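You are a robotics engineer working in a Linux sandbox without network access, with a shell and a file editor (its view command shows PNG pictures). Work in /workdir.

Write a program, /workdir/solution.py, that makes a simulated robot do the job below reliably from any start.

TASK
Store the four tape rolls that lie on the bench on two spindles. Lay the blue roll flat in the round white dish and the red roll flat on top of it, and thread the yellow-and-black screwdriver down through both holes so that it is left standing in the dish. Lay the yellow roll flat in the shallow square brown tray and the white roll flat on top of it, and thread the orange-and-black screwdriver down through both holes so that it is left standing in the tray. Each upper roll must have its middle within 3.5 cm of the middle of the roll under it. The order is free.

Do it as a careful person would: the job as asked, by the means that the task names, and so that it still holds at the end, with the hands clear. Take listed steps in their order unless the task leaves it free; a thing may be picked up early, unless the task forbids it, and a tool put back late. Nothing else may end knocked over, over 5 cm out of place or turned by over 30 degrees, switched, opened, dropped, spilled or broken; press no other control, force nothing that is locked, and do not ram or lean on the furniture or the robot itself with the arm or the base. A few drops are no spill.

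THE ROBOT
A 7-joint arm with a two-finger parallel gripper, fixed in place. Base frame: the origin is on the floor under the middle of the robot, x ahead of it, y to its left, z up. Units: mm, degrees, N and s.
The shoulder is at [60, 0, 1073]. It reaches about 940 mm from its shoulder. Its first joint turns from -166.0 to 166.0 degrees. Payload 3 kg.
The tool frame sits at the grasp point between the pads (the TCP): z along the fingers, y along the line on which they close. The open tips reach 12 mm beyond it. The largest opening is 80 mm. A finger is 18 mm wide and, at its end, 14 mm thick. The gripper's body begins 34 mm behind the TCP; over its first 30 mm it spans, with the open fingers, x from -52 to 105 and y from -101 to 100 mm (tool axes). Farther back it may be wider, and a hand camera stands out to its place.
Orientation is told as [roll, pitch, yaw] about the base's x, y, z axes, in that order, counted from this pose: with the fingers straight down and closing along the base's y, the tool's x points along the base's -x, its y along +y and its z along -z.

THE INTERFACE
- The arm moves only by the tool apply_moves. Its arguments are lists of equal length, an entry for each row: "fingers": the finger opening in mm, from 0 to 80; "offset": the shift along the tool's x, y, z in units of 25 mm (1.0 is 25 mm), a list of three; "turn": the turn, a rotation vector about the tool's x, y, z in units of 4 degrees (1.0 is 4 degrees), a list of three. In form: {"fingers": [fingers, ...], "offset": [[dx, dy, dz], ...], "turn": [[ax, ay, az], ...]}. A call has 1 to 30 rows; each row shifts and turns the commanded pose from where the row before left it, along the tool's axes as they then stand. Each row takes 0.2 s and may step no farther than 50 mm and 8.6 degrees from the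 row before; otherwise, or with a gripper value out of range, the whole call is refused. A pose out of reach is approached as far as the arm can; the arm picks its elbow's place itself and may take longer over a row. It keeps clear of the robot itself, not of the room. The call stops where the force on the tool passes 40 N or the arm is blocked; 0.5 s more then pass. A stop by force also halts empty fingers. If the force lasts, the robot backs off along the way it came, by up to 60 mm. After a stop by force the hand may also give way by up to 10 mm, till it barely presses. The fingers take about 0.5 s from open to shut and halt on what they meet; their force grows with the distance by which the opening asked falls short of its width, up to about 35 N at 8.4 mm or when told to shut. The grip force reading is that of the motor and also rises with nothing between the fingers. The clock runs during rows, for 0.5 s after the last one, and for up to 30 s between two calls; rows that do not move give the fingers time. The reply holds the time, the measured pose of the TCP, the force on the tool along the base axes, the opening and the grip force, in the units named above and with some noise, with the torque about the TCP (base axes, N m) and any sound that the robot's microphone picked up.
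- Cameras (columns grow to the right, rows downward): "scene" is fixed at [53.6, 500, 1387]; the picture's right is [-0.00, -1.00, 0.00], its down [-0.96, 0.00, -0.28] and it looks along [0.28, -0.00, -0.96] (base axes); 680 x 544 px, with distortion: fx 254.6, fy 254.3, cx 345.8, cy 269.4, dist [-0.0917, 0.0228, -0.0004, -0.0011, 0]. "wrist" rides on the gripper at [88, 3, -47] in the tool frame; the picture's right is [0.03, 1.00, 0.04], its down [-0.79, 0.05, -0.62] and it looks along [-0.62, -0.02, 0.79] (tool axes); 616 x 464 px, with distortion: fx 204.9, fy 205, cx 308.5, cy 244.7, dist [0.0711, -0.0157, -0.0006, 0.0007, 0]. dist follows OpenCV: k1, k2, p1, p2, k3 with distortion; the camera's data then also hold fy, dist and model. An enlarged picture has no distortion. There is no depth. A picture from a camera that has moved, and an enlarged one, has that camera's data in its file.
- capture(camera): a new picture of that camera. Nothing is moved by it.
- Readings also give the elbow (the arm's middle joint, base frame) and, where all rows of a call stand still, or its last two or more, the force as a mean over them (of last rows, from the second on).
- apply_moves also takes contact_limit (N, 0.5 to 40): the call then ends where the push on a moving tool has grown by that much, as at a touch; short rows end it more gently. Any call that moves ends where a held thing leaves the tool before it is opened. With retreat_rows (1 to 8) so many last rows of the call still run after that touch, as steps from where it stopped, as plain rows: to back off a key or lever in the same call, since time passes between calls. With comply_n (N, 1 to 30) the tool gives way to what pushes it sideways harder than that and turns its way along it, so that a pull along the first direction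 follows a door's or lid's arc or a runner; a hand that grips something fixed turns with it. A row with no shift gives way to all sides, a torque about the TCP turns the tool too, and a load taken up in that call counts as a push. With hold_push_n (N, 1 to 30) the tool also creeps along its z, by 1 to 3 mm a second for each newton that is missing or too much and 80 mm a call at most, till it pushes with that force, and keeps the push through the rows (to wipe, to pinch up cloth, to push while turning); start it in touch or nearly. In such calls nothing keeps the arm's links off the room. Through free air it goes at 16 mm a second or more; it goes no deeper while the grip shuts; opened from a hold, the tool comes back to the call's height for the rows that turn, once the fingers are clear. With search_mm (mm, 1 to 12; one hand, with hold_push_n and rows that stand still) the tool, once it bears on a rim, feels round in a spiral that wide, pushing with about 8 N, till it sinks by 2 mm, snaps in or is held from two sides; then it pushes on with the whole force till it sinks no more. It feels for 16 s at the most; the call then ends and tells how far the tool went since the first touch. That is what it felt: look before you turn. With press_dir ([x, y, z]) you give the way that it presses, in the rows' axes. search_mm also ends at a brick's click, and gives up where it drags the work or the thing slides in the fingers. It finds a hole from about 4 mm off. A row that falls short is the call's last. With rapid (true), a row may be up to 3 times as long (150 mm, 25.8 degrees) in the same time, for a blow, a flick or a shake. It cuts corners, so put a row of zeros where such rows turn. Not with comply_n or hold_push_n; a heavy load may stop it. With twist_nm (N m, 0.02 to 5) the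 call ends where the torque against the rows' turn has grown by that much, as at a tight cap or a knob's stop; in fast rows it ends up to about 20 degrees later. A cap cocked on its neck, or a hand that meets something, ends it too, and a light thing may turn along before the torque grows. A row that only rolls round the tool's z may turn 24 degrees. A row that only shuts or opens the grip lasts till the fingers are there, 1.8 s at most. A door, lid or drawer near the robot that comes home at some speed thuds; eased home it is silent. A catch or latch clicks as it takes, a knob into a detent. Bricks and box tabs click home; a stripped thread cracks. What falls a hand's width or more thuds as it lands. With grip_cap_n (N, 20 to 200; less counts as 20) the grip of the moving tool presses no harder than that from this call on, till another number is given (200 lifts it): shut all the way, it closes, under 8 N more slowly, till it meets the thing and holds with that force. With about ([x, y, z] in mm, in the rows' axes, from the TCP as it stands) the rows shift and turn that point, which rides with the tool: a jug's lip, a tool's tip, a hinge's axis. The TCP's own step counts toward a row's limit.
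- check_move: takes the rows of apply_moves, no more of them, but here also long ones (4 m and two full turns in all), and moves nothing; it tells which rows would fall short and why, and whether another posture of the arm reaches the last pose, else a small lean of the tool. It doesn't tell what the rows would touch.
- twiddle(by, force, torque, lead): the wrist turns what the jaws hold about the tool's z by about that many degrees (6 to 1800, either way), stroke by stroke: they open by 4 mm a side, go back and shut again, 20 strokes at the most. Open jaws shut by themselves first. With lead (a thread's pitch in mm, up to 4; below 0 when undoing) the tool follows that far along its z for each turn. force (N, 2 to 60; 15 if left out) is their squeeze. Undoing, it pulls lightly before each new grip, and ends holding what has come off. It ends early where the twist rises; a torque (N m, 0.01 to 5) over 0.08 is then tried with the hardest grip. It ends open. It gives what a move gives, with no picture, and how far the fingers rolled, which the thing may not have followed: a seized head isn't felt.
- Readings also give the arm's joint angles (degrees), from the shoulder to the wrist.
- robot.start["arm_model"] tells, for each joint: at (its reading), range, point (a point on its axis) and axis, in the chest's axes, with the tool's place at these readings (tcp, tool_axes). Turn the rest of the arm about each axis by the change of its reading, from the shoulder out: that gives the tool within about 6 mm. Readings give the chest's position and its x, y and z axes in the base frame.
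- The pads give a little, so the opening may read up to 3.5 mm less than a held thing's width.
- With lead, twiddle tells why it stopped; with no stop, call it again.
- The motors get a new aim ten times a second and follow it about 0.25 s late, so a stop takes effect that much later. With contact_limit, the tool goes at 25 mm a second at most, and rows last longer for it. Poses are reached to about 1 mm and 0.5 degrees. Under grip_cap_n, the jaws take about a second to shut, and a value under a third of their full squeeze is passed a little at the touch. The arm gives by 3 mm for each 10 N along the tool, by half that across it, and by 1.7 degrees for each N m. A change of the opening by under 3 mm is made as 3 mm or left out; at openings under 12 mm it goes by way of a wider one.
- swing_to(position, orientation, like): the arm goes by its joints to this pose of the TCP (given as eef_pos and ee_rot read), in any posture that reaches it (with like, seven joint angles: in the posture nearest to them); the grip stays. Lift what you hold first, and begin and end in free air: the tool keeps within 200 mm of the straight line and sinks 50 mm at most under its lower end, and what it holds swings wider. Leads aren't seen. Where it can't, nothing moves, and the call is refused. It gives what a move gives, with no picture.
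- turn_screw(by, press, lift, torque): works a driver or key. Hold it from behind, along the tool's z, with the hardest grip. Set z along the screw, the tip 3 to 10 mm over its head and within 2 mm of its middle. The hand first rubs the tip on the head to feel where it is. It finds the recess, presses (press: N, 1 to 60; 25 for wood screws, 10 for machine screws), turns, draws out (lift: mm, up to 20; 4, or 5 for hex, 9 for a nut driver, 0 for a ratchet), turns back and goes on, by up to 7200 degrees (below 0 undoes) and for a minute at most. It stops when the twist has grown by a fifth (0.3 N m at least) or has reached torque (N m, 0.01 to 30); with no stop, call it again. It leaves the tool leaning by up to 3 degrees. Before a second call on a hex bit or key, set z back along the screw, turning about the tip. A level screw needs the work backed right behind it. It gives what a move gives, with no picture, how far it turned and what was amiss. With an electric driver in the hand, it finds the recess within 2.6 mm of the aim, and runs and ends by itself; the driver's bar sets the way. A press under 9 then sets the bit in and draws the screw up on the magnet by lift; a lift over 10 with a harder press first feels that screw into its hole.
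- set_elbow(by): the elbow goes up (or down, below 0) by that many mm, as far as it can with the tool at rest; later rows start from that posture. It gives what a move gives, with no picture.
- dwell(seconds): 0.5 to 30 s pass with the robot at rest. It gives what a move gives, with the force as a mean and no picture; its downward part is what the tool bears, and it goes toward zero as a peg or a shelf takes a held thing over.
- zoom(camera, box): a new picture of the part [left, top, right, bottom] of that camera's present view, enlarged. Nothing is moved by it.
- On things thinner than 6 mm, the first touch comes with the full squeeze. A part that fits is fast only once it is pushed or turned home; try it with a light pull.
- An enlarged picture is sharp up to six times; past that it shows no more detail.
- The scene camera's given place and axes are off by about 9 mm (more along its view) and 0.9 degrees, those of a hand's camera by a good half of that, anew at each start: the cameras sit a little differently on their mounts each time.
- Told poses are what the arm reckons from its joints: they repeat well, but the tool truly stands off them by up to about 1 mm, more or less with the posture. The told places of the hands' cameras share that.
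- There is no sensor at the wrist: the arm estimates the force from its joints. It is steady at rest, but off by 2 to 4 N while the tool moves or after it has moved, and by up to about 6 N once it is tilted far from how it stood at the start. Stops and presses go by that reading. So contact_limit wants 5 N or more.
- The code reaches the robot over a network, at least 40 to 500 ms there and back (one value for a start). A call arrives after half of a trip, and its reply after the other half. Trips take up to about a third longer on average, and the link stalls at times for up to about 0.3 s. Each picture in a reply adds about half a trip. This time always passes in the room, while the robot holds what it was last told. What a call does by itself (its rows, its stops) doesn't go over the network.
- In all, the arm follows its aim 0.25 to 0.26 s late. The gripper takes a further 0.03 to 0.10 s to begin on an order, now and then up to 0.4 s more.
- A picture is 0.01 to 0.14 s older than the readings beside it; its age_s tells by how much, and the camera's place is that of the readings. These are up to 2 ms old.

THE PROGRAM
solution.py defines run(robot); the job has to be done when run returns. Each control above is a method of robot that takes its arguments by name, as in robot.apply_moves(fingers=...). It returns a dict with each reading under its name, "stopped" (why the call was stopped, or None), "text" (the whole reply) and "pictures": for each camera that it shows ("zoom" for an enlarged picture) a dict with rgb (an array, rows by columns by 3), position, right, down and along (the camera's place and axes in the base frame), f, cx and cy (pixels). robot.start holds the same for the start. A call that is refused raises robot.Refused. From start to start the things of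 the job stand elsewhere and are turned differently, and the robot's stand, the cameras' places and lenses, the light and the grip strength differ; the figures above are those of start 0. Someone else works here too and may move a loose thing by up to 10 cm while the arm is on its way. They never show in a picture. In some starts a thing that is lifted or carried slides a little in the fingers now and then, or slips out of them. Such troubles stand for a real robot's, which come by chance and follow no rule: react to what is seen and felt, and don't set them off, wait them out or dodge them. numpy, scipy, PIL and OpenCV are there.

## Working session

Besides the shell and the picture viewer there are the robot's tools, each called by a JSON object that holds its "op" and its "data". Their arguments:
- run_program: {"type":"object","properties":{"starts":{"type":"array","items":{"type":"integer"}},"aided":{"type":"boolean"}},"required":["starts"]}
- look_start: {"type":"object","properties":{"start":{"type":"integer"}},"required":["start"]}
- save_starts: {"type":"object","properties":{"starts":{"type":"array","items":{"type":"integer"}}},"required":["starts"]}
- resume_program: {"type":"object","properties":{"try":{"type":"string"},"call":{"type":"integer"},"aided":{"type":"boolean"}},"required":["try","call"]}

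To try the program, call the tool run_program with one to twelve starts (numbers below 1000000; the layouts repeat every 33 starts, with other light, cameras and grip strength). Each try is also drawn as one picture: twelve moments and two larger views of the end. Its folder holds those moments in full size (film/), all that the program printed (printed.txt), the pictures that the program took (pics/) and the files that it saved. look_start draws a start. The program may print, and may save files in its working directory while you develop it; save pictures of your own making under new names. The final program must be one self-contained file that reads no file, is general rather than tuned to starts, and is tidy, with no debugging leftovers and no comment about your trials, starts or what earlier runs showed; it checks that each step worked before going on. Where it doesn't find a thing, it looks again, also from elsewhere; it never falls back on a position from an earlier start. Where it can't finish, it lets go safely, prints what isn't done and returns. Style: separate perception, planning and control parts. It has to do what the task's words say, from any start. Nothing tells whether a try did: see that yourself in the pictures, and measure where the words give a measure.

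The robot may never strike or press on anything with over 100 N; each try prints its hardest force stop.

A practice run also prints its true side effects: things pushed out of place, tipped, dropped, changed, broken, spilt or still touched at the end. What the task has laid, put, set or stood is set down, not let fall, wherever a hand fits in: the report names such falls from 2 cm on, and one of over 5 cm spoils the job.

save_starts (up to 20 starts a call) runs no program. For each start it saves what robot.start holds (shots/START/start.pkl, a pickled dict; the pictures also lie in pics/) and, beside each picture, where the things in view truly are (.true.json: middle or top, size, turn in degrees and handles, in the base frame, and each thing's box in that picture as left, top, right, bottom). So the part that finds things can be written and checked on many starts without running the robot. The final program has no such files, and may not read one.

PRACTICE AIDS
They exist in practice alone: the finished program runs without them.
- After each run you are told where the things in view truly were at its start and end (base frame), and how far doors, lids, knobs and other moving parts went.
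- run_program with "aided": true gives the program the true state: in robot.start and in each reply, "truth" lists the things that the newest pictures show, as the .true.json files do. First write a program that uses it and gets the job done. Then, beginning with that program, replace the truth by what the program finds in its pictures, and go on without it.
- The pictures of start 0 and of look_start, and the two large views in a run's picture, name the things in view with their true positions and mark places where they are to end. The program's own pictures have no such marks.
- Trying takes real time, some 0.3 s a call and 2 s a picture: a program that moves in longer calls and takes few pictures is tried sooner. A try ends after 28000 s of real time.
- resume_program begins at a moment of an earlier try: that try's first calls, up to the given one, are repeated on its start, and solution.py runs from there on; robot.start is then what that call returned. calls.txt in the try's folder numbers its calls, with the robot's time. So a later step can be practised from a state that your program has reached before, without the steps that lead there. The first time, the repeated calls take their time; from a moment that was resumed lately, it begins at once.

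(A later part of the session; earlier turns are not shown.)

{"op": "run_program", "data": {"starts": [248,249,250,251,252,253,254,255,256,257,258,259]}}

```text
start 248: the program ran to its end; ended at 439 s after 191 calls; force stops 0; side effects: none; picture: runs/058_start248/film.png
truly, at the start (base frame, mm): parcel tape roll middle [609.0, 315.0, 848.0], turned 37.0 degrees; trinket dish middle [579.0, 501.0, 836.0], turned -124.0 degrees; parcel tape roll middle [781.0, 233.0, 848.0], turned 1.0 degrees; flat screwdriver middle [188.0, 757.0, 839.0], turned -137.0 degrees; trinket dish top [579.0, 501.0, 832.0], turned -124.0 degrees; parcel tape roll middle [206.0, 662.0, 848.0], turned -43.0 degrees; brown tray top [385.0, 556.0, 827.0], turned 50.0 degrees; parcel tape roll middle [738.0, 450.0, 848.0], turned -130.0 degrees; cross screwdriver middle [89.0, 864.0, 839.0], turned -173.0 degrees; tray middle [385.0, 556.0, 839.0], turned 50.0 degrees; earphones box middle [480.0, 675.0, 841.0], turned -54.0 degrees; order carton left flap middle [693.0, 623.0, 955.0], turned to 166.4 degrees (shut 0.0, open 170.0); bike lamp box middle [486.0, 778.0, 846.0], turned -7.0 degrees
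truly, at the end (base frame, mm): parcel tape roll middle [578.0, 501.0, 872.0], turned -69.0 degrees; trinket dish middle [579.0, 501.0, 836.0], turned -124.0 degrees; parcel tape roll middle [577.0, 501.0, 920.0], turned 16.0 degrees; flat screwdriver middle [596.0, 495.0, 939.0], turned 161.0 degrees; parcel tape roll middle [385.0, 558.0, 852.0], turned -37.0 degrees; parcel tape roll middle [388.0, 557.0, 900.0], turned -21.0 degrees; cross screwdriver middle [417.0, 557.0, 930.0], turned -176.0 degrees; tray middle [385.0, 557.0, 839.0], turned 50.0 degrees
truly, parts that move: order carton left flap turns from 0 (shut) to 170 (open) degrees: 166.4 at the start, 166.4 to 166.4 on the way, 166.4 at the end; barcode scanner power switch turns from -10 (shut) to 10 (open) degrees: -10 at the start, -10 to -10 on the way, -10 at the end; order carton back flap turns from 0 (shut) to 170 (open) degrees: 157.3 at the start, 157.3 to 157.3 on the way, 157.3 at the end; postal scale tare button slides from 0 (shut) to 3 (open) mm: -0 at the start, -0 to -0 on the way, -0 at the end; order carton front flap turns from 0 (shut) to 170 (open) degrees: 113.9 at the start, 113.9 to 113.9 on the way, 113.9 at the end; postal scale power switch turns from -10 (shut) to 10 (open) degrees: -10 at the start, -10 to -10 on the way, -10 at the end
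Setback: the red roll has slipped out of the fingers.
Both spindles are complete.

start 249: the program ran to its end; ended at 312 s after 149 calls; force stops 0; side effects: none; picture: runs/058_start249/film.png
truly, at the start (base frame, mm): parcel tape roll middle [617.0, 154.0, 834.0], turned 129.0 degrees; trinket dish middle [681.0, 337.0, 822.0], turned 56.0 degrees; parcel tape roll middle [723.0, 36.0, 834.0], turned 125.0 degrees; flat screwdriver middle [306.0, 642.0, 826.0], turned -129.0 degrees; trinket dish top [681.0, 337.0, 818.0], turned 56.0 degrees; parcel tape roll middle [360.0, 532.0, 834.0], turned -39.0 degrees; brown tray top [535.0, 442.0, 814.0], turned -28.0 degrees; parcel tape roll middle [819.0, 227.0, 834.0], turned -144.0 degrees; cross screwdriver middle [221.0, 761.0, 826.0], turned 164.0 degrees
truly, at the end (base frame, mm): parcel tape roll middle [678.0, 338.0, 858.0], turned -107.0 degrees; trinket dish middle [681.0, 337.0, 822.0], turned 56.0 degrees; parcel tape roll middle [676.0, 336.0, 906.0], turned -177.0 degrees; flat screwdriver middle [667.0, 317.0, 924.0], turned 82.0 degrees; parcel tape roll middle [535.0, 442.0, 838.0], turned -81.0 degrees; brown tray top [535.0, 442.0, 814.0], turned -28.0 degrees; parcel tape roll middle [538.0, 439.0, 886.0], turned -147.0 degrees; cross screwdriver middle [557.0, 415.0, 917.0], turned 135.0 degrees; tray middle [535.0, 442.0, 825.0], turned -28.0 degrees; order carton left flap middle [777.0, 460.0, 962.0], turned to 134.3 degrees (shut 0.0, open 170.0)
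truly, parts that move: order carton front flap turns from 0 (shut) to 170 (open) degrees: 132.1 at the start, 132.1 to 132.1 on the way, 132.1 at the end; order carton left flap turns from 0 (shut) to 170 (open) degrees: 134.3 at the start, 134.3 to 134.3 on the way, 134.3 at the end; postal scale tare button slides from 0 (shut) to 3 (open) mm: -0 at the start, -0 to -0 on the way, -0 at the end; barcode scanner power switch turns from -10 (shut) to 10 (open) degrees: -10 at the start, -10 to -10 on the way, -10 at the end; postal scale power switch turns from -10 (shut) to 10 (open) degrees: -10 at the start, -10 to -10 on the way, -10 at the end; order carton back flap turns from 0 (shut) to 170 (open) degrees: 161.6 at the start, 161.6 to 161.6 on the way, 161.6 at the end; order carton right flap turns from 0 (shut) to 170 (open) degrees: 127.1 at the start, 127.1 to 127.1 on the way, 127.1 at the end
Both spindles are complete.

start 250: the program ran to its end; ended at 398 s after 175 calls; force stops 0; side effects: none; picture: runs/058_start250/film.png
truly, at the start (base frame, mm): parcel tape roll middle [664.0, 207.0, 843.0], turned 8.0 degrees; trinket dish middle [596.0, 384.0, 831.0], turned 6.0 degrees; parcel tape roll middle [720.0, 52.0, 843.0], turned -23.0 degrees; flat screwdriver middle [299.0, 694.0, 834.0], turned -136.0 degrees; trinket dish top [596.0, 384.0, 827.0], turned 6.0 degrees; parcel tape roll middle [375.0, 601.0, 843.0], turned 121.0 degrees; brown tray top [475.0, 490.0, 822.0], turned -134.0 degrees; parcel tape roll middle [819.0, 313.0, 843.0], turned 149.0 degrees; cross screwdriver middle [235.0, 858.0, 834.0], turned 133.0 degrees
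truly, at the end (base frame, mm): parcel tape roll middle [595.0, 385.0, 867.0], turned 11.0 degrees; trinket dish middle [596.0, 384.0, 831.0], turned 6.0 degrees; parcel tape roll middle [595.0, 384.0, 915.0], turned 45.0 degrees; flat screwdriver middle [609.0, 370.0, 934.0], turned 139.0 degrees; parcel tape roll middle [475.0, 491.0, 847.0], turned 121.0 degrees; parcel tape roll middle [478.0, 489.0, 895.0], turned 171.0 degrees; cross screwdriver middle [507.0, 479.0, 925.0], turned 164.0 degrees; tray middle [475.0, 490.0, 834.0], turned -134.0 degrees
truly, parts that move: postal scale tare button slides from 0 (shut) to 3 (open) mm: -0 at the start, -0 to -0 on the way, -0 at the end; postal scale power switch turns from -10 (shut) to 10 (open) degrees: -10 at the start, -10 to -10 on the way, -10 at the end; order carton right flap turns from 0 (shut) to 170 (open) degrees: 148.8 at the start, 148.8 to 148.8 on the way, 148.8 at the end; order carton front flap turns from 0 (shut) to 170 (open) degrees: 139.5 at the start, 139.5 to 139.5 on the way, 139.5 at the end; barcode scanner power switch turns from -10 (shut) to 10 (open) degrees: -10 at the start, -10 to -10 on the way, -10 at the end
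Both spindles are complete.

start 251: the program ran to its end; ended at 305 s after 157 calls; force stops 0; side effects: none; picture: runs/058_start251/film.png
truly, at the start (base frame, mm): parcel tape roll middle [648.0, 168.0, 844.0], turned 32.0 degrees; trinket dish middle [615.0, 374.0, 832.0], turned -79.0 degrees; parcel tape roll middle [793.0, 52.0, 844.0], turned -130.0 degrees; flat screwdriver middle [222.0, 625.0, 835.0], turned -132.0 degrees; trinket dish top [615.0, 374.0, 828.0], turned -79.0 degrees; parcel tape roll middle [299.0, 558.0, 844.0], turned -141.0 degrees; brown tray top [468.0, 478.0, 823.0], turned -142.0 degrees; parcel tape roll middle [757.0, 254.0, 844.0], turned -85.0 degrees; cross screwdriver middle [187.0, 806.0, 835.0], turned 148.0 degrees; tray middle [468.0, 478.0, 835.0], turned -142.0 degrees; bike lamp box middle [493.0, 707.0, 842.0], turned -51.0 degrees; postal scale tare button middle [377.0, 796.0, 849.0], slid to -0.0 (shut 0.0, open 3.0)
truly, at the end (base frame, mm): parcel tape roll middle [614.0, 374.0, 868.0], turned 31.0 degrees; trinket dish middle [615.0, 374.0, 832.0], turned -79.0 degrees; parcel tape roll middle [614.0, 374.0, 916.0], turned -137.0 degrees; flat screwdriver middle [629.0, 361.0, 935.0], turned 141.0 degrees; parcel tape roll middle [467.0, 479.0, 848.0], turned -153.0 degrees; parcel tape roll middle [471.0, 477.0, 896.0], turned -92.0 degrees; cross screwdriver middle [494.0, 457.0, 926.0], turned 141.0 degrees; tray middle [468.0, 478.0, 835.0], turned -142.0 degrees
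truly, parts that move: postal scale tare button slides from 0 (shut) to 3 (open) mm: -0 at the start, -0 to -0 on the way, -0 at the end; order carton front flap turns from 0 (shut) to 170 (open) degrees: 130.9 at the start, 130.9 to 130.9 on the way, 130.9 at the end; barcode scanner power switch turns from -10 (shut) to 10 (open) degrees: -10 at the start, -10 to -10 on the way, -10 at the end; order carton right flap turns from 0 (shut) to 170 (open) degrees: 138.7 at the start, 138.7 to 138.7 on the way, 138.7 at the end; order carton left flap turns from 0 (shut) to 170 (open) degrees: 132.8 at the start, 132.8 to 132.8 on the way, 132.8 at the end; postal scale power switch turns from -10 (shut) to 10 (open) degrees: -10 at the start, -10 to -10 on the way, -10 at the end; label printer print button slides from 0 (shut) to 3 (open) mm: -0 at the start, -0 to -0 on the way, -0 at the end
Both spindles are complete.

start 252: the program ran to its end; ended at 338 s after 161 calls; force stops 0; side effects: none; picture: runs/058_start252/film.png
truly, at the start (base frame, mm): parcel tape roll middle [615.0, 148.0, 838.0], turned 29.0 degrees; trinket dish middle [628.0, 348.0, 826.0], turned 46.0 degrees; parcel tape roll middle [755.0, 32.0, 838.0], turned 43.0 degrees; flat screwdriver middle [289.0, 633.0, 830.0], turned -157.0 degrees; trinket dish top [628.0, 348.0, 822.0], turned 46.0 degrees; parcel tape roll middle [304.0, 536.0, 838.0], turned -49.0 degrees; brown tray top [487.0, 457.0, 818.0], turned -160.0 degrees; parcel tape roll middle [834.0, 286.0, 838.0], turned 59.0 degrees; cross screwdriver middle [181.0, 752.0, 830.0], turned 139.0 degrees
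truly, at the end (base frame, mm): parcel tape roll middle [626.0, 348.0, 862.0], turned 74.0 degrees; trinket dish middle [628.0, 348.0, 826.0], turned 46.0 degrees; parcel tape roll middle [627.0, 346.0, 910.0], turned 127.0 degrees; flat screwdriver middle [646.0, 343.0, 929.0], turned 169.0 degrees; parcel tape roll middle [487.0, 454.0, 842.0], turned -73.0 degrees; parcel tape roll middle [489.0, 450.0, 890.0], turned 62.0 degrees; cross screwdriver middle [507.0, 427.0, 921.0], turned 133.0 degrees
truly, parts that move: order carton left flap turns from 0 (shut) to 170 (open) degrees: 138.7 at the start, 138.7 to 138.7 on the way, 138.7 at the end; postal scale tare button slides from 0 (shut) to 3 (open) mm: -0 at the start, -0 to -0 on the way, -0 at the end; order carton front flap turns from 0 (shut) to 170 (open) degrees: 120.1 at the start, 120.1 to 120.1 on the way, 120.1 at the end; barcode scanner power switch turns from -10 (shut) to 10 (open) degrees: -10 at the start, -10 to -10 on the way, -10 at the end; postal scale power switch turns from -10 (shut) to 10 (open) degrees: -10 at the start, -10 to -10 on the way, -10 at the end
Both spindles are complete.

start 253: the program ran to its end; ended at 377 s after 168 calls; force stops 0; side effects: none; picture: runs/058_start253/film.png
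truly, at the start (base frame, mm): parcel tape roll middle [657.0, 324.0, 844.0], turned 144.0 degrees; trinket dish middle [602.0, 452.0, 832.0], turned -124.0 degrees; parcel tape roll middle [724.0, 186.0, 844.0], turned 8.0 degrees; flat screwdriver middle [233.0, 743.0, 836.0], turned -141.0 degrees; trinket dish top [602.0, 452.0, 828.0], turned -124.0 degrees; parcel tape roll middle [276.0, 598.0, 844.0], turned 79.0 degrees; brown tray top [442.0, 549.0, 824.0], turned 56.0 degrees; parcel tape roll middle [776.0, 406.0, 844.0], turned -117.0 degrees; cross screwdriver middle [90.0, 828.0, 836.0], turned 143.0 degrees; tray middle [442.0, 549.0, 835.0], turned 56.0 degrees
truly, at the end (base frame, mm): parcel tape roll middle [602.0, 452.0, 868.0], turned 162.0 degrees; trinket dish middle [602.0, 452.0, 832.0], turned -124.0 degrees; parcel tape roll middle [604.0, 450.0, 916.0], turned 97.0 degrees; flat screwdriver middle [618.0, 436.0, 935.0], turned 144.0 degrees; trinket dish top [602.0, 452.0, 828.0], turned -124.0 degrees; parcel tape roll middle [441.0, 550.0, 848.0], turned -25.0 degrees; brown tray top [442.0, 549.0, 824.0], turned 56.0 degrees; parcel tape roll middle [446.0, 549.0, 896.0], turned -126.0 degrees; cross screwdriver middle [475.0, 545.0, 927.0], turned 168.0 degrees; order carton front flap middle [740.0, 506.0, 969.0], turned to 146.8 degrees (shut 0.0, open 170.0)
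truly, parts that move: order carton front flap turns from 0 (shut) to 170 (open) degrees: 146.8 at the start, 146.8 to 146.8 on the way, 146.8 at the end; order carton right flap turns from 0 (shut) to 170 (open) degrees: 117.4 at the start, 117.4 to 117.4 on the way, 117.4 at the end; order carton left flap turns from 0 (shut) to 170 (open) degrees: 166.8 at the start, 166.8 to 166.8 on the way, 166.8 at the end; postal scale tare button slides from 0 (shut) to 3 (open) mm: -0 at the start, -0 to -0 on the way, -0 at the end; barcode scanner power switch turns from -10 (shut) to 10 (open) degrees: -10 at the start, -10 to -10 on the way, -10 at the end; postal scale power switch turns from -10 (shut) to 10 (open) degrees: -10 at the start, -10 to -10 on the way, -10 at the end; order carton back flap turns from 0 (shut) to 170 (open) degrees: 133 at the start, 133 to 133 on the way, 133 at the end
Both spindles are complete.

start 254: the program ran to its end; ended at 954 s after 408 calls; force stops 0; side effects: tape x19 tipped; tape x19 doesn't lie flat; picture: runs/058_start254/film.png
truly, at the start (base frame, mm): parcel tape roll middle [657.0, 178.0, 846.0], turned 14.0 degrees; trinket dish middle [619.0, 380.0, 834.0], turned -87.0 degrees; parcel tape roll middle [833.0, 57.0, 846.0], turned -145.0 degrees; flat screwdriver middle [291.0, 675.0, 837.0], turned -121.0 degrees; trinket dish top [619.0, 380.0, 830.0], turned -87.0 degrees; parcel tape roll middle [333.0, 568.0, 846.0], turned 106.0 degrees; brown tray top [493.0, 496.0, 825.0], turned -126.0 degrees; parcel tape roll middle [788.0, 259.0, 846.0], turned -43.0 degrees; cross screwdriver middle [168.0, 791.0, 837.0], turned 123.0 degrees; tray middle [493.0, 496.0, 837.0], turned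 -126.0 degrees
truly, at the end (base frame, mm): parcel tape roll middle [620.0, 383.0, 870.0], turned 33.0 degrees; trinket dish middle [619.0, 380.0, 834.0], turned -87.0 degrees; parcel tape roll middle [617.0, 382.0, 918.0], turned -107.0 degrees; flat screwdriver middle [287.0, 675.0, 837.0], turned -124.0 degrees; trinket dish top [619.0, 380.0, 830.0], turned -87.0 degrees; parcel tape roll middle [492.0, 497.0, 850.0], turned 93.0 degrees; brown tray top [493.0, 496.0, 825.0], turned -126.0 degrees; parcel tape roll middle [573.0, 294.0, 874.0], turned -27.0 degrees; cross screwdriver middle [168.0, 791.0, 837.0], turned 123.0 degrees
truly, parts that move: order carton right flap turns from 0 (shut) to 170 (open) degrees: 162.8 at the start, 162.8 to 162.8 on the way, 162.8 at the end; order carton front flap turns from 0 (shut) to 170 (open) degrees: 154.9 at the start, 154.9 to 154.9 on the way, 154.9 at the end; barcode scanner power switch turns from -10 (shut) to 10 (open) degrees: -10 at the start, -10 to -10 on the way, -10 at the end; postal scale tare button slides from 0 (shut) to 3 (open) mm: -0 at the start, -0 to -0 on the way, -0 at the end; postal scale power switch turns from -10 (shut) to 10 (open) degrees: -10 at the start, -10 to -10 on the way, -10 at the end; order carton back flap turns from 0 (shut) to 170 (open) degrees: 127.1 at the start, 127.1 to 127.1 on the way, 127.1 at the end
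Setback: the white roll has slipped out of the fingers.
Setback: there is no clear way to grip the white roll.
Setback: there is no clear way to grip the white roll.
Setback: there is no clear way to grip the white roll.
Setback: there is no clear way to grip the white roll.
Setback: there is no clear way to grip the white roll.
Setback: there is no clear way to grip the white roll.
Setback: there is no clear way to grip the white roll.
Setback: there is no clear way to grip the white roll.
Setback: there is no clear way to grip the white roll.
Setback: there is no clear way to thread the yellow screwdriver.
Setback: there is no clear way to thread the yellow screwdriver.
Setback: there is no clear way to thread the yellow screwdriver.
Setback: there is no clear way to thread the yellow screwdriver.
Setback: there is no clear way to thread the yellow screwdriver.
Setback: there is no clear way to thread the yellow screwdriver.
Setback: there is no clear way to thread the yellow screwdriver.
Setback: there is no clear way to thread the yellow screwdriver.
Setback: there is no clear way to thread the yellow screwdriver.
Setback: there is no clear way to thread the yellow screwdriver.
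Not in place: white roll, yellow screwdriver, orange screwdriver.

start 255: the program ran to its end; ended at 341 s after 157 calls; force stops 0; side effects: none; picture: runs/058_start255/film.png
truly, at the start (base frame, mm): parcel tape roll middle [510.0, 333.0, 852.0], turned 87.0 degrees; trinket dish middle [546.0, 493.0, 840.0], turned 157.0 degrees; parcel tape roll middle [630.0, 271.0, 852.0], turned -149.0 degrees; flat screwdriver middle [162.0, 700.0, 844.0], turned -124.0 degrees; trinket dish top [546.0, 493.0, 836.0], turned 157.0 degrees; parcel tape roll middle [238.0, 633.0, 852.0], turned -47.0 degrees; brown tray top [375.0, 540.0, 832.0], turned -141.0 degrees; parcel tape roll middle [694.0, 375.0, 852.0], turned -150.0 degrees; cross screwdriver middle [13.0, 844.0, 844.0], turned 139.0 degrees; tray middle [375.0, 540.0, 843.0], turned -141.0 degrees; order carton front flap middle [735.0, 514.0, 987.0], turned to 127.6 degrees (shut 0.0, open 170.0); earphones box middle [535.0, 667.0, 846.0], turned -87.0 degrees
truly, at the end (base frame, mm): parcel tape roll middle [545.0, 493.0, 876.0], turned 110.0 degrees; trinket dish middle [545.0, 493.0, 840.0], turned 157.0 degrees; parcel tape roll middle [547.0, 492.0, 924.0], turned 131.0 degrees; flat screwdriver middle [566.0, 495.0, 943.0], turned -173.0 degrees; parcel tape roll middle [373.0, 540.0, 856.0], turned -18.0 degrees; brown tray top [375.0, 540.0, 832.0], turned -141.0 degrees; parcel tape roll middle [375.0, 542.0, 904.0], turned -150.0 degrees; cross screwdriver middle [405.0, 533.0, 935.0], turned 168.0 degrees; tray middle [375.0, 540.0, 843.0], turned -141.0 degrees; order carton front flap middle [735.0, 514.0, 987.0], turned to 127.6 degrees (shut 0.0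, open 170.0)
truly, parts that move: order carton front flap turns from 0 (shut) to 170 (open) degrees: 127.6 at the start, 127.6 to 127.6 on the way, 127.6 at the end; order carton left flap turns from 0 (shut) to 170 (open) degrees: 148.5 at the start, 148.5 to 148.5 on the way, 148.5 at the end; barcode scanner power switch turns from -10 (shut) to 10 (open) degrees: -10 at the start, -10 to -10 on the way, -10 at the end; postal scale tare button slides from 0 (shut) to 3 (open) mm: -0 at the start, -0 to -0 on the way, -0 at the end; postal scale power switch turns from -10 (shut) to 10 (open) degrees: -10 at the start, -10 to -10 on the way, -10 at the end; order carton right flap turns from 0 (shut) to 170 (open) degrees: 157.3 at the start, 157.3 to 157.3 on the way, 157.3 at the end
Both spindles are complete.

start 256: the program ran to its end; ended at 305 s after 158 calls; force stops 0; side effects: none; picture: runs/058_start256/film.png
truly, at the start (base frame, mm): parcel tape roll middle [551.0, 277.0, 851.0], turned -48.0 degrees; trinket dish middle [549.0, 495.0, 839.0], turned 73.0 degrees; parcel tape roll middle [696.0, 208.0, 851.0], turned 22.0 degrees; flat screwdriver middle [141.0, 695.0, 843.0], turned -145.0 degrees; trinket dish top [549.0, 495.0, 835.0], turned 73.0 degrees; parcel tape roll middle [182.0, 596.0, 851.0], turned -41.0 degrees; brown tray top [336.0, 549.0, 831.0], turned 64.0 degrees; parcel tape roll middle [726.0, 433.0, 851.0], turned -30.0 degrees; cross screwdriver middle [63.0, 804.0, 843.0], turned 99.0 degrees; tray middle [336.0, 549.0, 842.0], turned 64.0 degrees
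truly, at the end (base frame, mm): parcel tape roll middle [548.0, 496.0, 875.0], turned 19.0 degrees; trinket dish middle [549.0, 495.0, 839.0], turned 73.0 degrees; parcel tape roll middle [549.0, 496.0, 923.0], turned 88.0 degrees; flat screwdriver middle [567.0, 502.0, 942.0], turned -159.0 degrees; parcel tape roll middle [336.0, 549.0, 855.0], turned -119.0 degrees; parcel tape roll middle [339.0, 549.0, 903.0], turned 51.0 degrees; cross screwdriver middle [371.0, 551.0, 933.0], turned -180.0 degrees; order carton front flap middle [665.0, 568.0, 970.0], turned to 155.4 degrees (shut 0.0, open 170.0); tray middle [336.0, 549.0, 842.0], turned 64.0 degrees
truly, parts that move: order carton front flap turns from 0 (shut) to 170 (open) degrees: 155.4 at the start, 155.4 to 155.4 on the way, 155.4 at the end; order carton right flap turns from 0 (shut) to 170 (open) degrees: 152.9 at the start, 152.9 to 152.9 on the way, 152.9 at the end; order carton left flap turns from 0 (shut) to 170 (open) degrees: 120.3 at the start, 120.3 to 120.3 on the way, 120.3 at the end; postal scale tare button slides from 0 (shut) to 3 (open) mm: -0 at the start, -0 to -0 on the way, -0 at the end; postal scale power switch turns from -10 (shut) to 10 (open) degrees: -10 at the start, -10 to -10 on the way, -10 at the end; barcode scanner power switch turns from -10 (shut) to 10 (open) degrees: -10 at the start, -10 to -10 on the way, -10 at the end; order carton back flap turns from 0 (shut) to 170 (open) degrees: 115.3 at the start, 115.3 to 115.3 on the way, 115.3 at the end
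Both spindles are complete.

start 257: the program ran to its end; ended at 334 s after 160 calls; force stops 0; side effects: none; picture: runs/058_start257/film.png
truly, at the start (base frame, mm): parcel tape roll middle [664.0, 169.0, 853.0], turned -142.0 degrees; trinket dish middle [659.0, 320.0, 841.0], turned 46.0 degrees; parcel tape roll middle [816.0, 3.0, 853.0], turned -77.0 degrees; flat screwdriver middle [353.0, 634.0, 845.0], turned -141.0 degrees; trinket dish top [659.0, 320.0, 837.0], turned 46.0 degrees; parcel tape roll middle [382.0, 532.0, 853.0], turned -145.0 degrees; brown tray top [538.0, 460.0, 832.0], turned -79.0 degrees; parcel tape roll middle [858.0, 235.0, 853.0], turned -146.0 degrees; cross screwdriver middle [287.0, 715.0, 844.0], turned -112.0 degrees
truly, at the end (base frame, mm): parcel tape roll middle [662.0, 319.0, 877.0], turned -107.0 degrees; trinket dish middle [659.0, 320.0, 841.0], turned 46.0 degrees; parcel tape roll middle [663.0, 317.0, 925.0], turned 158.0 degrees; flat screwdriver middle [682.0, 317.0, 944.0], turned -178.0 degrees; parcel tape roll middle [537.0, 460.0, 857.0], turned -110.0 degrees; parcel tape roll middle [539.0, 457.0, 905.0], turned -147.0 degrees; cross screwdriver middle [559.0, 435.0, 935.0], turned 131.0 degrees; order carton left flap middle [793.0, 450.0, 984.0], turned to 127.6 degrees (shut 0.0, open 170.0); tray middle [538.0, 460.0, 844.0], turned -79.0 degrees
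truly, parts that move: order carton left flap turns from 0 (shut) to 170 (open) degrees: 127.6 at the start, 127.6 to 127.6 on the way, 127.6 at the end; order carton front flap turns from 0 (shut) to 170 (open) degrees: 129.4 at the start, 129.4 to 129.4 on the way, 129.4 at the end; barcode scanner power switch turns from -10 (shut) to 10 (open) degrees: -10 at the start, -10 to -10 on the way, -10 at the end; order carton back flap turns from 0 (shut) to 170 (open) degrees: 134 at the start, 134 to 134 on the way, 134 at the end; postal scale tare button slides from 0 (shut) to 3 (open) mm: -0 at the start, -0 to -0 on the way, -0 at the end; postal scale power switch turns from -10 (shut) to 10 (open) degrees: -10 at the start, -10 to -10 on the way, -10 at the end
Both spindles are complete.

start 258: the program ran to its end; ended at 381 s after 168 calls; force stops 0; side effects: none; picture: runs/058_start258/film.png
truly, at the start (base frame, mm): parcel tape roll middle [620.0, 259.0, 852.0], turned -130.0 degrees; trinket dish middle [562.0, 395.0, 840.0], turned 130.0 degrees; parcel tape roll middle [708.0, 151.0, 852.0], turned 49.0 degrees; flat screwdriver middle [191.0, 685.0, 844.0], turned -133.0 degrees; trinket dish top [562.0, 395.0, 836.0], turned 130.0 degrees; parcel tape roll middle [279.0, 586.0, 852.0], turned -150.0 degrees; brown tray top [436.0, 526.0, 832.0], turned -95.0 degrees; parcel tape roll middle [760.0, 413.0, 852.0], turned 99.0 degrees; cross screwdriver middle [65.0, 790.0, 844.0], turned 142.0 degrees
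truly, at the end (base frame, mm): parcel tape roll middle [562.0, 394.0, 876.0], turned 154.0 degrees; trinket dish middle [562.0, 396.0, 840.0], turned 130.0 degrees; parcel tape roll middle [562.0, 393.0, 924.0], turned 137.0 degrees; flat screwdriver middle [581.0, 396.0, 943.0], turned -169.0 degrees; parcel tape roll middle [435.0, 526.0, 856.0], turned -135.0 degrees; parcel tape roll middle [438.0, 525.0, 904.0], turned 86.0 degrees; cross screwdriver middle [460.0, 503.0, 935.0], turned 142.0 degrees; order carton left flap middle [645.0, 569.0, 981.0], turned to 131.8 degrees (shut 0.0, open 170.0); tray middle [436.0, 526.0, 843.0], turned -95.0 degrees
truly, parts that move: order carton left flap turns from 0 (shut) to 170 (open) degrees: 131.8 at the start, 131.8 to 131.8 on the way, 131.8 at the end; order carton front flap turns from 0 (shut) to 170 (open) degrees: 151.5 at the start, 151.5 to 151.5 on the way, 151.5 at the end; order carton back flap turns from 0 (shut) to 170 (open) degrees: 121.3 at the start, 121.3 to 121.3 on the way, 121.3 at the end; postal scale tare button slides from 0 (shut) to 3 (open) mm: -0 at the start, -0 to -0 on the way, -0 at the end; barcode scanner power switch turns from -10 (shut) to 10 (open) degrees: -10 at the start, -10 to -10 on the way, -10 at the end; order carton right flap turns from 0 (shut) to 170 (open) degrees: 130.1 at the start, 130.1 to 130.1 on the way, 130.1 at the end; postal scale power switch turns from -10 (shut) to 10 (open) degrees: -10 at the start, -10 to -10 on the way, -10 at the end
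Both spindles are complete.

start 259: the program ran to its end; ended at 351 s after 155 calls; force stops 0; side effects: none; picture: runs/058_start259/film.png
truly, at the start (base frame, mm): parcel tape roll middle [566.0, 367.0, 853.0], turned -136.0 degrees; trinket dish middle [500.0, 511.0, 841.0], turned -31.0 degrees; parcel tape roll middle [699.0, 281.0, 853.0], turned -57.0 degrees; flat screwdriver middle [143.0, 765.0, 844.0], turned -143.0 degrees; trinket dish top [500.0, 511.0, 837.0], turned -31.0 degrees; parcel tape roll middle [185.0, 642.0, 853.0], turned 124.0 degrees; brown tray top [392.0, 626.0, 832.0], turned -135.0 degrees; parcel tape roll middle [711.0, 441.0, 853.0], turned -109.0 degrees; cross screwdriver middle [63.0, 838.0, 844.0], turned 62.0 degrees; tray middle [392.0, 626.0, 844.0], turned -135.0 degrees
truly, at the end (base frame, mm): parcel tape roll middle [500.0, 510.0, 877.0], turned -132.0 degrees; trinket dish middle [500.0, 511.0, 841.0], turned -31.0 degrees; parcel tape roll middle [501.0, 509.0, 925.0], turned 8.0 degrees; flat screwdriver middle [519.0, 509.0, 943.0], turned -178.0 degrees; parcel tape roll middle [391.0, 626.0, 857.0], turned 123.0 degrees; brown tray top [392.0, 626.0, 832.0], turned -135.0 degrees; parcel tape roll middle [394.0, 625.0, 905.0], turned -83.0 degrees; cross screwdriver middle [421.0, 614.0, 935.0], turned 160.0 degrees
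truly, parts that move: order carton front flap turns from 0 (shut) to 170 (open) degrees: 142.6 at the start, 142.6 to 142.6 on the way, 142.6 at the end; order carton left flap turns from 0 (shut) to 170 (open) degrees: 149.8 at the start, 149.8 to 149.8 on the way, 149.8 at the end; order carton right flap turns from 0 (shut) to 170 (open) degrees: 157 at the start, 157 to 157 on the way, 157 at the end; barcode scanner power switch turns from -10 (shut) to 10 (open) degrees: -10 at the start, -10 to -10 on the way, -10 at the end; postal scale tare button slides from 0 (shut) to 3 (open) mm: -0 at the start, -0 to -0 on the way, -0 at the end; postal scale power switch turns from -10 (shut) to 10 (open) degrees: -10 at the start, -10 to -10 on the way, -10 at the end
Both spindles are complete.
```

View /workdir/runs/058_start254/film.png

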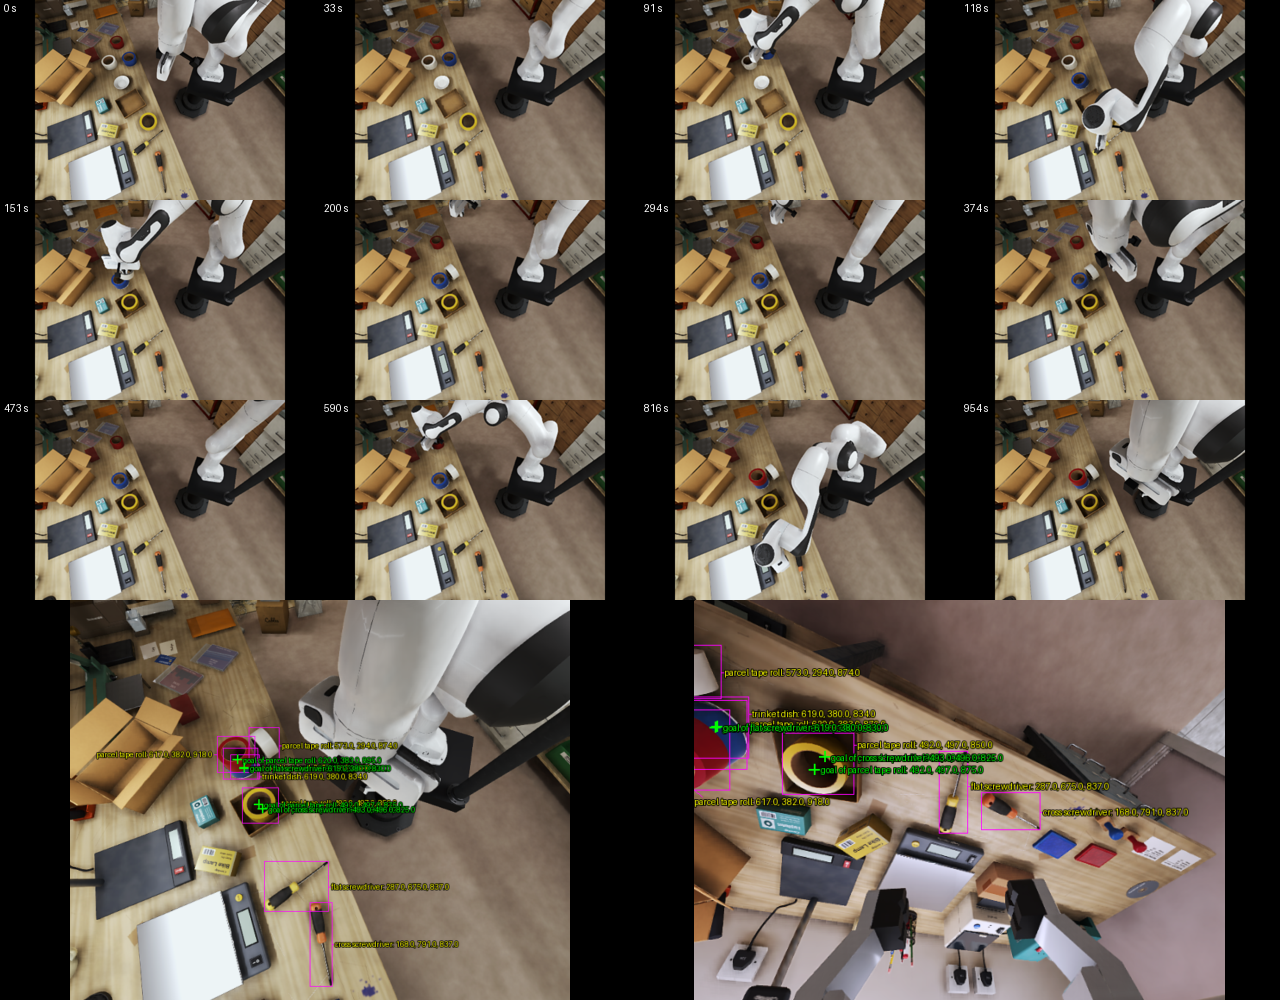

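```bash
cd /workdir; sed -n 60,130p runs/058_start254/calls.txt | cut -c1-170; ls runs/058_start254/pics | head -100 | tr '\n' ' '; wc -l src/*.py
```

```text
60 101.1 s apply_moves
61 102.7 s apply_moves
62 102.8 s capture
63 106.2 s apply_moves
64 106.3 s capture
65 109.4 s apply_moves
66 109.5 s capture
67 112.8 s apply_moves
68 114.3 s apply_moves
69 118.5 s apply_moves
70 118.6 s capture
71 121.6 s apply_moves
72 121.7 s capture
73 123.7 s apply_moves
74 125.7 s apply_moves
75 126.9 s apply_moves
76 128.4 s apply_moves
77 130.0 s apply_moves
78 130.1 s capture
79 135.3 s apply_moves
80 135.5 s capture
81 138.4 s apply_moves
82 138.5 s capture
83 141.9 s apply_moves
84 143.3 s apply_moves
85 147.5 s apply_moves
86 147.6 s capture
87 151.1 s apply_moves
88 152.2 s dwell
89 154.9 s apply_moves
90 155.0 s capture
91 161.4 s apply_moves
92 161.6 s capture
93 168.1 s apply_moves
94 168.3 s capture
95 175.7 s apply_moves
96 175.8 s capture
97 181.7 s apply_moves
98 181.8 s capture
99 189.3 s apply_moves
100 189.4 s capture
101 194.9 s apply_moves
102 195.8 s set_elbow
103 197.1 s swing_to
104 200.4 s apply_moves
105 203.8 s apply_moves
106 204.0 s capture
107 210.3 s apply_moves
108 210.4 s capture
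109 217.0 s apply_moves
110 217.1 s capture
111 224.4 s apply_moves
112 224.5 s capture
113 231.4 s apply_moves
114 231.5 s capture
115 239.3 s apply_moves
116 239.4 s capture
117 244.8 s apply_moves
118 245.7 s set_elbow
119 246.7 s swing_to
120 250.8 s apply_moves
121 254.2 s apply_moves
122 254.3 s capture
123 260.5 s apply_moves
124 260.6 s capture
125 266.7 s apply_moves
126 266.8 s capture
127 274.3 s apply_moves
128 274.4 s capture
129 280.8 s apply_moves
130 280.9 s capture
000_scene.json 000_scene.png 000_wrist.json 000_wrist.png 002_wrist.json 002_wrist.png 004_wrist.json 004_wrist.png 006_wrist.json 006_wrist.png 009_wrist.json 009_wrist.png 012_wrist.json 012_wrist.png 014_wrist.json 014_wrist.png 016_wrist.json 016_wrist.png 018_wrist.json 018_wrist.png 021_wrist.json 021_wrist.png 023_wrist.json 023_wrist.png 025_wrist.json 025_wrist.png 027_wrist.json 027_wrist.png 030_wrist.json 030_wrist.png 032_wrist.json 032_wrist.png 034_wrist.json 034_wrist.png 036_wrist.json 036_wrist.png 042_wrist.json 042_wrist.png 045_wrist.json 045_wrist.png 047_wrist.json 047_wrist.png 050_wrist.json 050_wrist.png 056_wrist.json 056_wrist.png 059_wrist.json 059_wrist.png 064_wrist.json 064_wrist.png 066_wrist.json 066_wrist.png 074_wrist.json 074_wrist.png 076_wrist.json 076_wrist.png 079_wrist.json 079_wrist.png 084_wrist.json 084_wrist.png 086_wrist.json 086_wrist.png 093_wrist.json 093_wrist.png 096_wrist.json 096_wrist.png 098_wrist.json 098_wrist.png 103_wrist.json 103_wrist.png 108_wrist.json 108_wrist.png 111_wrist.json 111_wrist.png 113_wrist.json 113_wrist.png 116_wrist.json 116_wrist.png 118_wrist.json 118_wrist.png 121_wrist.json 121_wrist.png 128_wrist.json 128_wrist.png 130_wrist.json 130_wrist.png 133_wrist.json 133_wrist.png 135_wrist.json 135_wrist.png 138_wrist.json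 138_wrist.png 140_wrist.json 140_wrist.png 147_wrist.json 147_wrist.png 150_wrist.json 150_wrist.png 152_wrist.json 152_wrist.png    160 src/a_head.py
   126 src/b1_view.py
   202 src/b2_shapes.py
   107 src/b3_search.py
   305 src/b4_scene.py
    72 src/c_kin.py
   445 src/d_plan.py
   118 src/e_ctrl.py
   435 src/f_job.py
  1970 total
```

```bash
cd /workdir && cat src/a_head.py src/b1_view.py
```

```text
"""Stack four tape rolls in pairs and stand a screwdriver through each pair.

Parts, in order: the things and their geometry, perception, planning, control, the job.
Lengths are in mm and angles in degrees; positions are in the robot's base frame.
"""
from collections import Counter, namedtuple
from contextlib import suppress
from copy import copy
from functools import partial
from itertools import cycle, islice, product

import cv2
import numpy as np
from scipy.optimize import least_squares
from scipy.spatial import cKDTree
from scipy.spatial.transform import Rotation
from scipy.stats import gmean

# ======================================================================================
# The things and their geometry
# ======================================================================================

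Spindle = namedtuple("Spindle", "holder lower upper driver")
DISH, TRAY = "white dish", "brown tray"
SPINDLES = (Spindle(DISH, "blue roll", "red roll", "yellow screwdriver"),
            Spindle(TRAY, "yellow roll", "white roll", "orange screwdriver"))
ROLLS = tuple(name for s in SPINDLES for name in (s.lower, s.upper))
DRIVERS = tuple(s.driver for s in SPINDLES)
THINGS = ROLLS + (DISH, TRAY) + DRIVERS
ROUND_THINGS = ROLLS + (DISH,)
SPINDLE_OF = {name: s for s in SPINDLES for name in s}
BELOW = {name: under for s in SPINDLES for under, name in zip(s, s[1:])}

ROLL_RADIUS, ROLL_HEIGHT, BORE_RADIUS, WALL_MIDDLE = 52.0, 48.0, 36.5, 43.5
CORE_RADIUS = 38.2                              # of the card core's upper edge
DISH_RADIUS, DISH_HEIGHT = 54.5, 24.0
TRAY_HALF, TRAY_HEIGHT, TRAY_WALL = np.array([79.7, 69.7]), 30.0, 2.6
SEAT_HEIGHT = {DISH: DISH_HEIGHT, TRAY: 3.5, **dict.fromkeys(ROLLS, ROLL_HEIGHT)}   # of a roll laid on it
FLOOR_HEIGHT = {DISH: 8.0, TRAY: 3.5}           # where the screwdriver's tip comes to stand
DRIVER_LENGTH = dict(zip(DRIVERS, (214.0, 204.0)))
HANDLE_LENGTH = dict(zip(DRIVERS, (107.0, 99.0)))
HANDLE_RADIUS, COLLAR_RADIUS, SHAFT_RADIUS = 16.0, 13.5, 3.0
HANDLE_PROFILE = ((0.0, 6.0), (0.04, 12.5), (0.13, 16.5), (0.5, 16.7), (0.77, 13.3), (0.92, 13.3), (1.0, 10.0))
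BLACK_BAND = (0.17, 0.763)                      # like the profile, in shares of the handle's length
CAPS = ((0.15, 17.5), (0.89, 13.0))             # middles and radii of the handle's coloured ends

UP = np.array([0.0, 0.0, 1.0])
FINGERS_DOWN = np.diag([-1.0, 1.0, -1.0])


class Setback(Exception):
    """A step has not gone as planned; the job looks again and goes on from what it finds."""


class OutOfReach(Setback):
    """The planner has found no pose or path for a step."""


class Frame:
    """A rigid placement.

    Rolls, dish and tray have their origin in the middle of the underside and z up;
    a screwdriver has it at the butt, with x towards the tip.
    """

    def __init__(self, origin, axes=None):
        self.origin = np.array(origin, float)
        self.axes = np.eye(3) if axes is None else np.array(axes, float)

    def __matmul__(self, other):
        return Frame(self.place(other.origin), self.axes @ other.axes)

    def place(self, points):
        return np.asarray(points, float) @ self.axes.T + self.origin

    def local(self, points):
        return (np.asarray(points, float) - self.origin) @ self.axes

    def inverse(self):
        return Frame(-self.origin @ self.axes, self.axes.T)

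    def tilt(self):
        return float(np.degrees(np.arccos(np.clip(self.axes[2, 2], -1, 1))))


def kind_of(name):
    return ROLLS if name in ROLLS else DRIVERS


def turn(vector):
    """Rotation matrix of a rotation vector."""
    return Rotation.from_rotvec(vector, degrees=True).as_matrix()


def lying(name, place, yaw=0.0):
    """The frame of a thing that lies on a level surface at `place`."""
    frame = Frame(place, turn(yaw * UP))
    return frame @ Frame(HANDLE_RADIUS * UP, turn([0, 2.1, 0])) if name in DRIVERS else frame


def heading(angle):
    """Level unit vector(s) at that angle from the x axis."""
    angle = np.radians(angle)
    return np.stack([np.cos(angle), np.sin(angle), np.zeros_like(angle)], -1)


def bearing(vector):
    return float(np.degrees(np.arctan2(vector[1], vector[0])))


def dip(direction):
    """How far a unit vector points under the horizon."""
    return float(np.degrees(np.arcsin(np.clip(-direction[2], -1, 1))))


def wrap(angle, middle=0.0):
    """The same angle within half a turn of `middle`."""
    return (angle - middle + 180.0) % 360.0 - 180.0 + middle


def unit(vector):
    return vector / np.maximum(np.linalg.norm(vector, axis=-1, keepdims=True), 1e-9)


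def hinge(value):
    return np.maximum(value, 0.0)


def level_distance(a, b):
    return float(np.hypot(a[0] - b[0], a[1] - b[1]))


def make_pose(position, yaw, pitch=0.0, roll=0.0):
    """A tool pose [x, y, z, yaw, roll, pitch].

    With all angles zero the fingers point down and the camera looks along +x. Pitch swings
    the fingers back about the line on which they close, roll swings them to the left.
    """
    return np.array([*position, yaw, roll, pitch], float)


def pose_axes(poses):
    poses = np.asarray(poses)
    turns = Rotation.from_euler("ZXY", poses[..., 3:].reshape(-1, 3), degrees=True)
    return turns.as_matrix().reshape(poses.shape[:-1] + (3, 3)) @ FINGERS_DOWN


def pose_frame(pose):
    return Frame(pose[:3], pose_axes(pose))


def frame_pose(frame, near_yaw):
    yaw, roll, pitch = Rotation.from_matrix(frame.axes @ FINGERS_DOWN).as_euler("ZXY", degrees=True)
    return make_pose(frame.origin, wrap(yaw, near_yaw), pitch, roll)


def shifted(pose, offset):
    return np.concatenate([pose[:3] + offset, pose[3:]])


# ======================================================================================
# Perception
# ======================================================================================

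# A picture of the hand camera, and the corners of each convex body that the hand held before it.
Shot = namedtuple("Shot", "picture screens")


class View:
    """A shot made ready for measuring; `mount` corrects the told place of its camera."""

    def __init__(self, shot, mount):
        picture = shot.picture
        axes = np.column_stack([picture["right"], picture["down"], picture["along"]])
        self.told = Frame(picture["position"], Rotation.from_matrix(axes).as_matrix())
        self.camera = self.told @ mount
        self.focus = np.array([picture["f"], picture.get("fy", picture["f"])])
        self.centre = np.array([picture["cx"], picture["cy"]]) - 0.5
        self.distortion = np.array(picture.get("dist", np.zeros(5)), float)
        self.rgb = cv2.GaussianBlur(np.asarray(picture["rgb"], np.float32), (0, 0), 0.6)
        self.clear = np.pad(np.ones(np.subtract(self.rgb.shape[:2], 4), np.float32), 2)
        self.lowest = -np.inf
        self._hide(shot.screens)

    def _hide(self, screens):
        for corners in screens:
            pixels = np.clip(self.project(corners), -9999, 9999).astype(np.int32)
            cv2.fillConvexPoly(self.clear, cv2.convexHull(pixels), 0.0)

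    def without(self, screens=(), lowest=-np.inf):
        """The same view, less what further screens hide and what lies under a height."""
        view = copy(self)
        view.clear, view.lowest = self.clear.copy(), lowest
        view._hide(screens)
        return view

    def within(self, frame):
        """The same view, for points that are given in another frame."""
        view = copy(self)
        view.camera = frame.inverse() @ self.camera
        return view

    def project(self, points):
        x, y, depth = np.moveaxis(self.camera.local(points), -1, 0)
        x, y = x / np.maximum(depth, 1.0), y / np.maximum(depth, 1.0)
        k1, k2, p1, p2, k3 = self.distortion
        square = np.minimum(x * x + y * y, 4.0)
        factor = 1 + square * (k1 + square * (k2 + square * k3)) + np.clip(2 * (p1 * y + p2 * x), -0.1, 0.1)
        return np.stack([x * factor + p2 * square, y * factor + p1 * square], -1) * self.focus + self.centre

    def colours(self, points):
        """The colours in the direction of points [..., 3], and which of them are in clear view."""
        shape = points.shape[:-1]
        pixels = np.clip(self.project(points), -9, 9999).reshape(len(points), -1, 2).astype(np.float32)
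        rgb = cv2.remap(self.rgb, pixels, None, cv2.INTER_LINEAR, borderMode=cv2.BORDER_REPLICATE)
        clear = cv2.remap(self.clear, pixels, None, cv2.INTER_LINEAR) > 0.99
        return rgb.reshape(*shape, 3), clear.reshape(shape) & (points[..., 2] > self.lowest)


def level_grid(frame, x_range, y_range, step):
    """Points [rows, columns, 3] in the frame's xy plane; x runs along the columns."""
    x, y = np.meshgrid(np.arange(*x_range, step), np.arange(*y_range, step))
    return frame.place(np.dstack([x, y, np.zeros_like(x)]))


# ---- depth from a moving camera ----

def fine_detail(view, grid):
    """The view's detail on a grid, free of exposure and soft shadows; a fourth channel tells what is in view."""
    rgb, clear = view.colours(grid)
    fine, coarse = (cv2.GaussianBlur(np.log(rgb + 18.0), (0, 0), sigma) for sigma in (0.7, 2.0))
    return np.dstack([fine - coarse, cv2.erode(clear.astype(np.float32), np.ones((7, 7)))])


def local_energy(detail):
    return cv2.GaussianBlur(cv2.transform(detail * detail, np.float32([[1, 1, 1, 0]])), (0, 0), 2.0)


def stereo_points(views):
    """Points on edges and texture, from views that differ from the first by a level shift."""
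    camera, depth, step = views[0].camera, 400.0, 2.0
    plane = Frame(camera.origin - depth * UP, turn(bearing(camera.axes[:, 2]) * UP))
    grid = level_grid(plane, (-80, 900), (-660, 660), step)
    reference, *others = (fine_detail(view, grid) for view in views)
    energy = local_energy(reference)
    baselines = [((view.camera.origin - camera.origin) @ plane.axes)[:2] / step for view in views[1:]]
    pace = 0.6 / np.linalg.norm(baselines[0])
    scales = np.arange(0.6, 2.7, pace)                      # the plane's depth over a point's
    costs = np.zeros((len(scales), *energy.shape), np.float32)
    for (cost, scale), (other, baseline) in product(zip(costs, scales), zip(others, baselines)):
        moved = cv2.warpAffine(other, np.column_stack([np.eye(2), (scale - 1) * baseline]), energy.shape[::-1])
        mismatch = local_energy(moved - reference) / (energy + local_energy(moved) + 1e-6)
        cost += np.where(moved[..., 3] > 0.99, mismatch, 0.4) / len(others)
    best = costs[1:-1].argmin(0).astype(np.int16) + 1
    before, least, after = (np.take_along_axis(costs, best[None] + k, 0)[0] for k in (-1, 0, 1))
    costs[np.abs(np.arange(len(costs), dtype=np.int16)[:, None, None] - best) <= 5] = np.inf
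    sure = ((reference[..., 3] > 0.99) & (least < np.minimum(before, after)) & (least < 0.3)
            & (costs.min(0) > 1.3 * least + 0.05))
    sure = cv2.filterSpeckles(np.where(sure, best, -9).astype(np.int16), -9, 40, 1)[0] > 0
    scale = scales[best[sure]] + pace * (before - after)[sure] / (before + after - 2 * least)[sure] / 2
    return camera.origin + (grid[sure] - camera.origin) / scale[:, None]


def commonest_height(points):
    heights = np.sort(points[:, 2])
    ends = np.searchsorted(heights, heights + 12.0)
    first = np.argmax(ends - np.arange(len(heights)))
    return float(np.median(heights[first:ends[first]]))


def thinned(points, cell, least):
    """The middles of the cells that hold at least that many points."""
    cells, counts = np.unique(np.floor(points / cell), axis=0, return_counts=True)
    return (cells[counts >= least] + 0.5) * cell


def obstacle_points(points):
    """The points thinned out, less stray ones, and with the plain faces between their upper edges filled in."""
    points = thinned(points, 10.0, 6)
    points = points[cKDTree(points).query_ball_point(points, 45.0, return_length=True) >= 7]
    stacks = cKDTree(points[:, :2]).query_ball_point(points[:, :2], 15.0)
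    crests = points[points[:, 2] > [points[stack, 2].max() - 15 for stack in stacks]]
    pairs = cKDTree(crests).query_pairs(140.0, output_type="ndarray")
    return np.vstack([points, thinned(crests[pairs].mean(1), 10.0, 4)])
```

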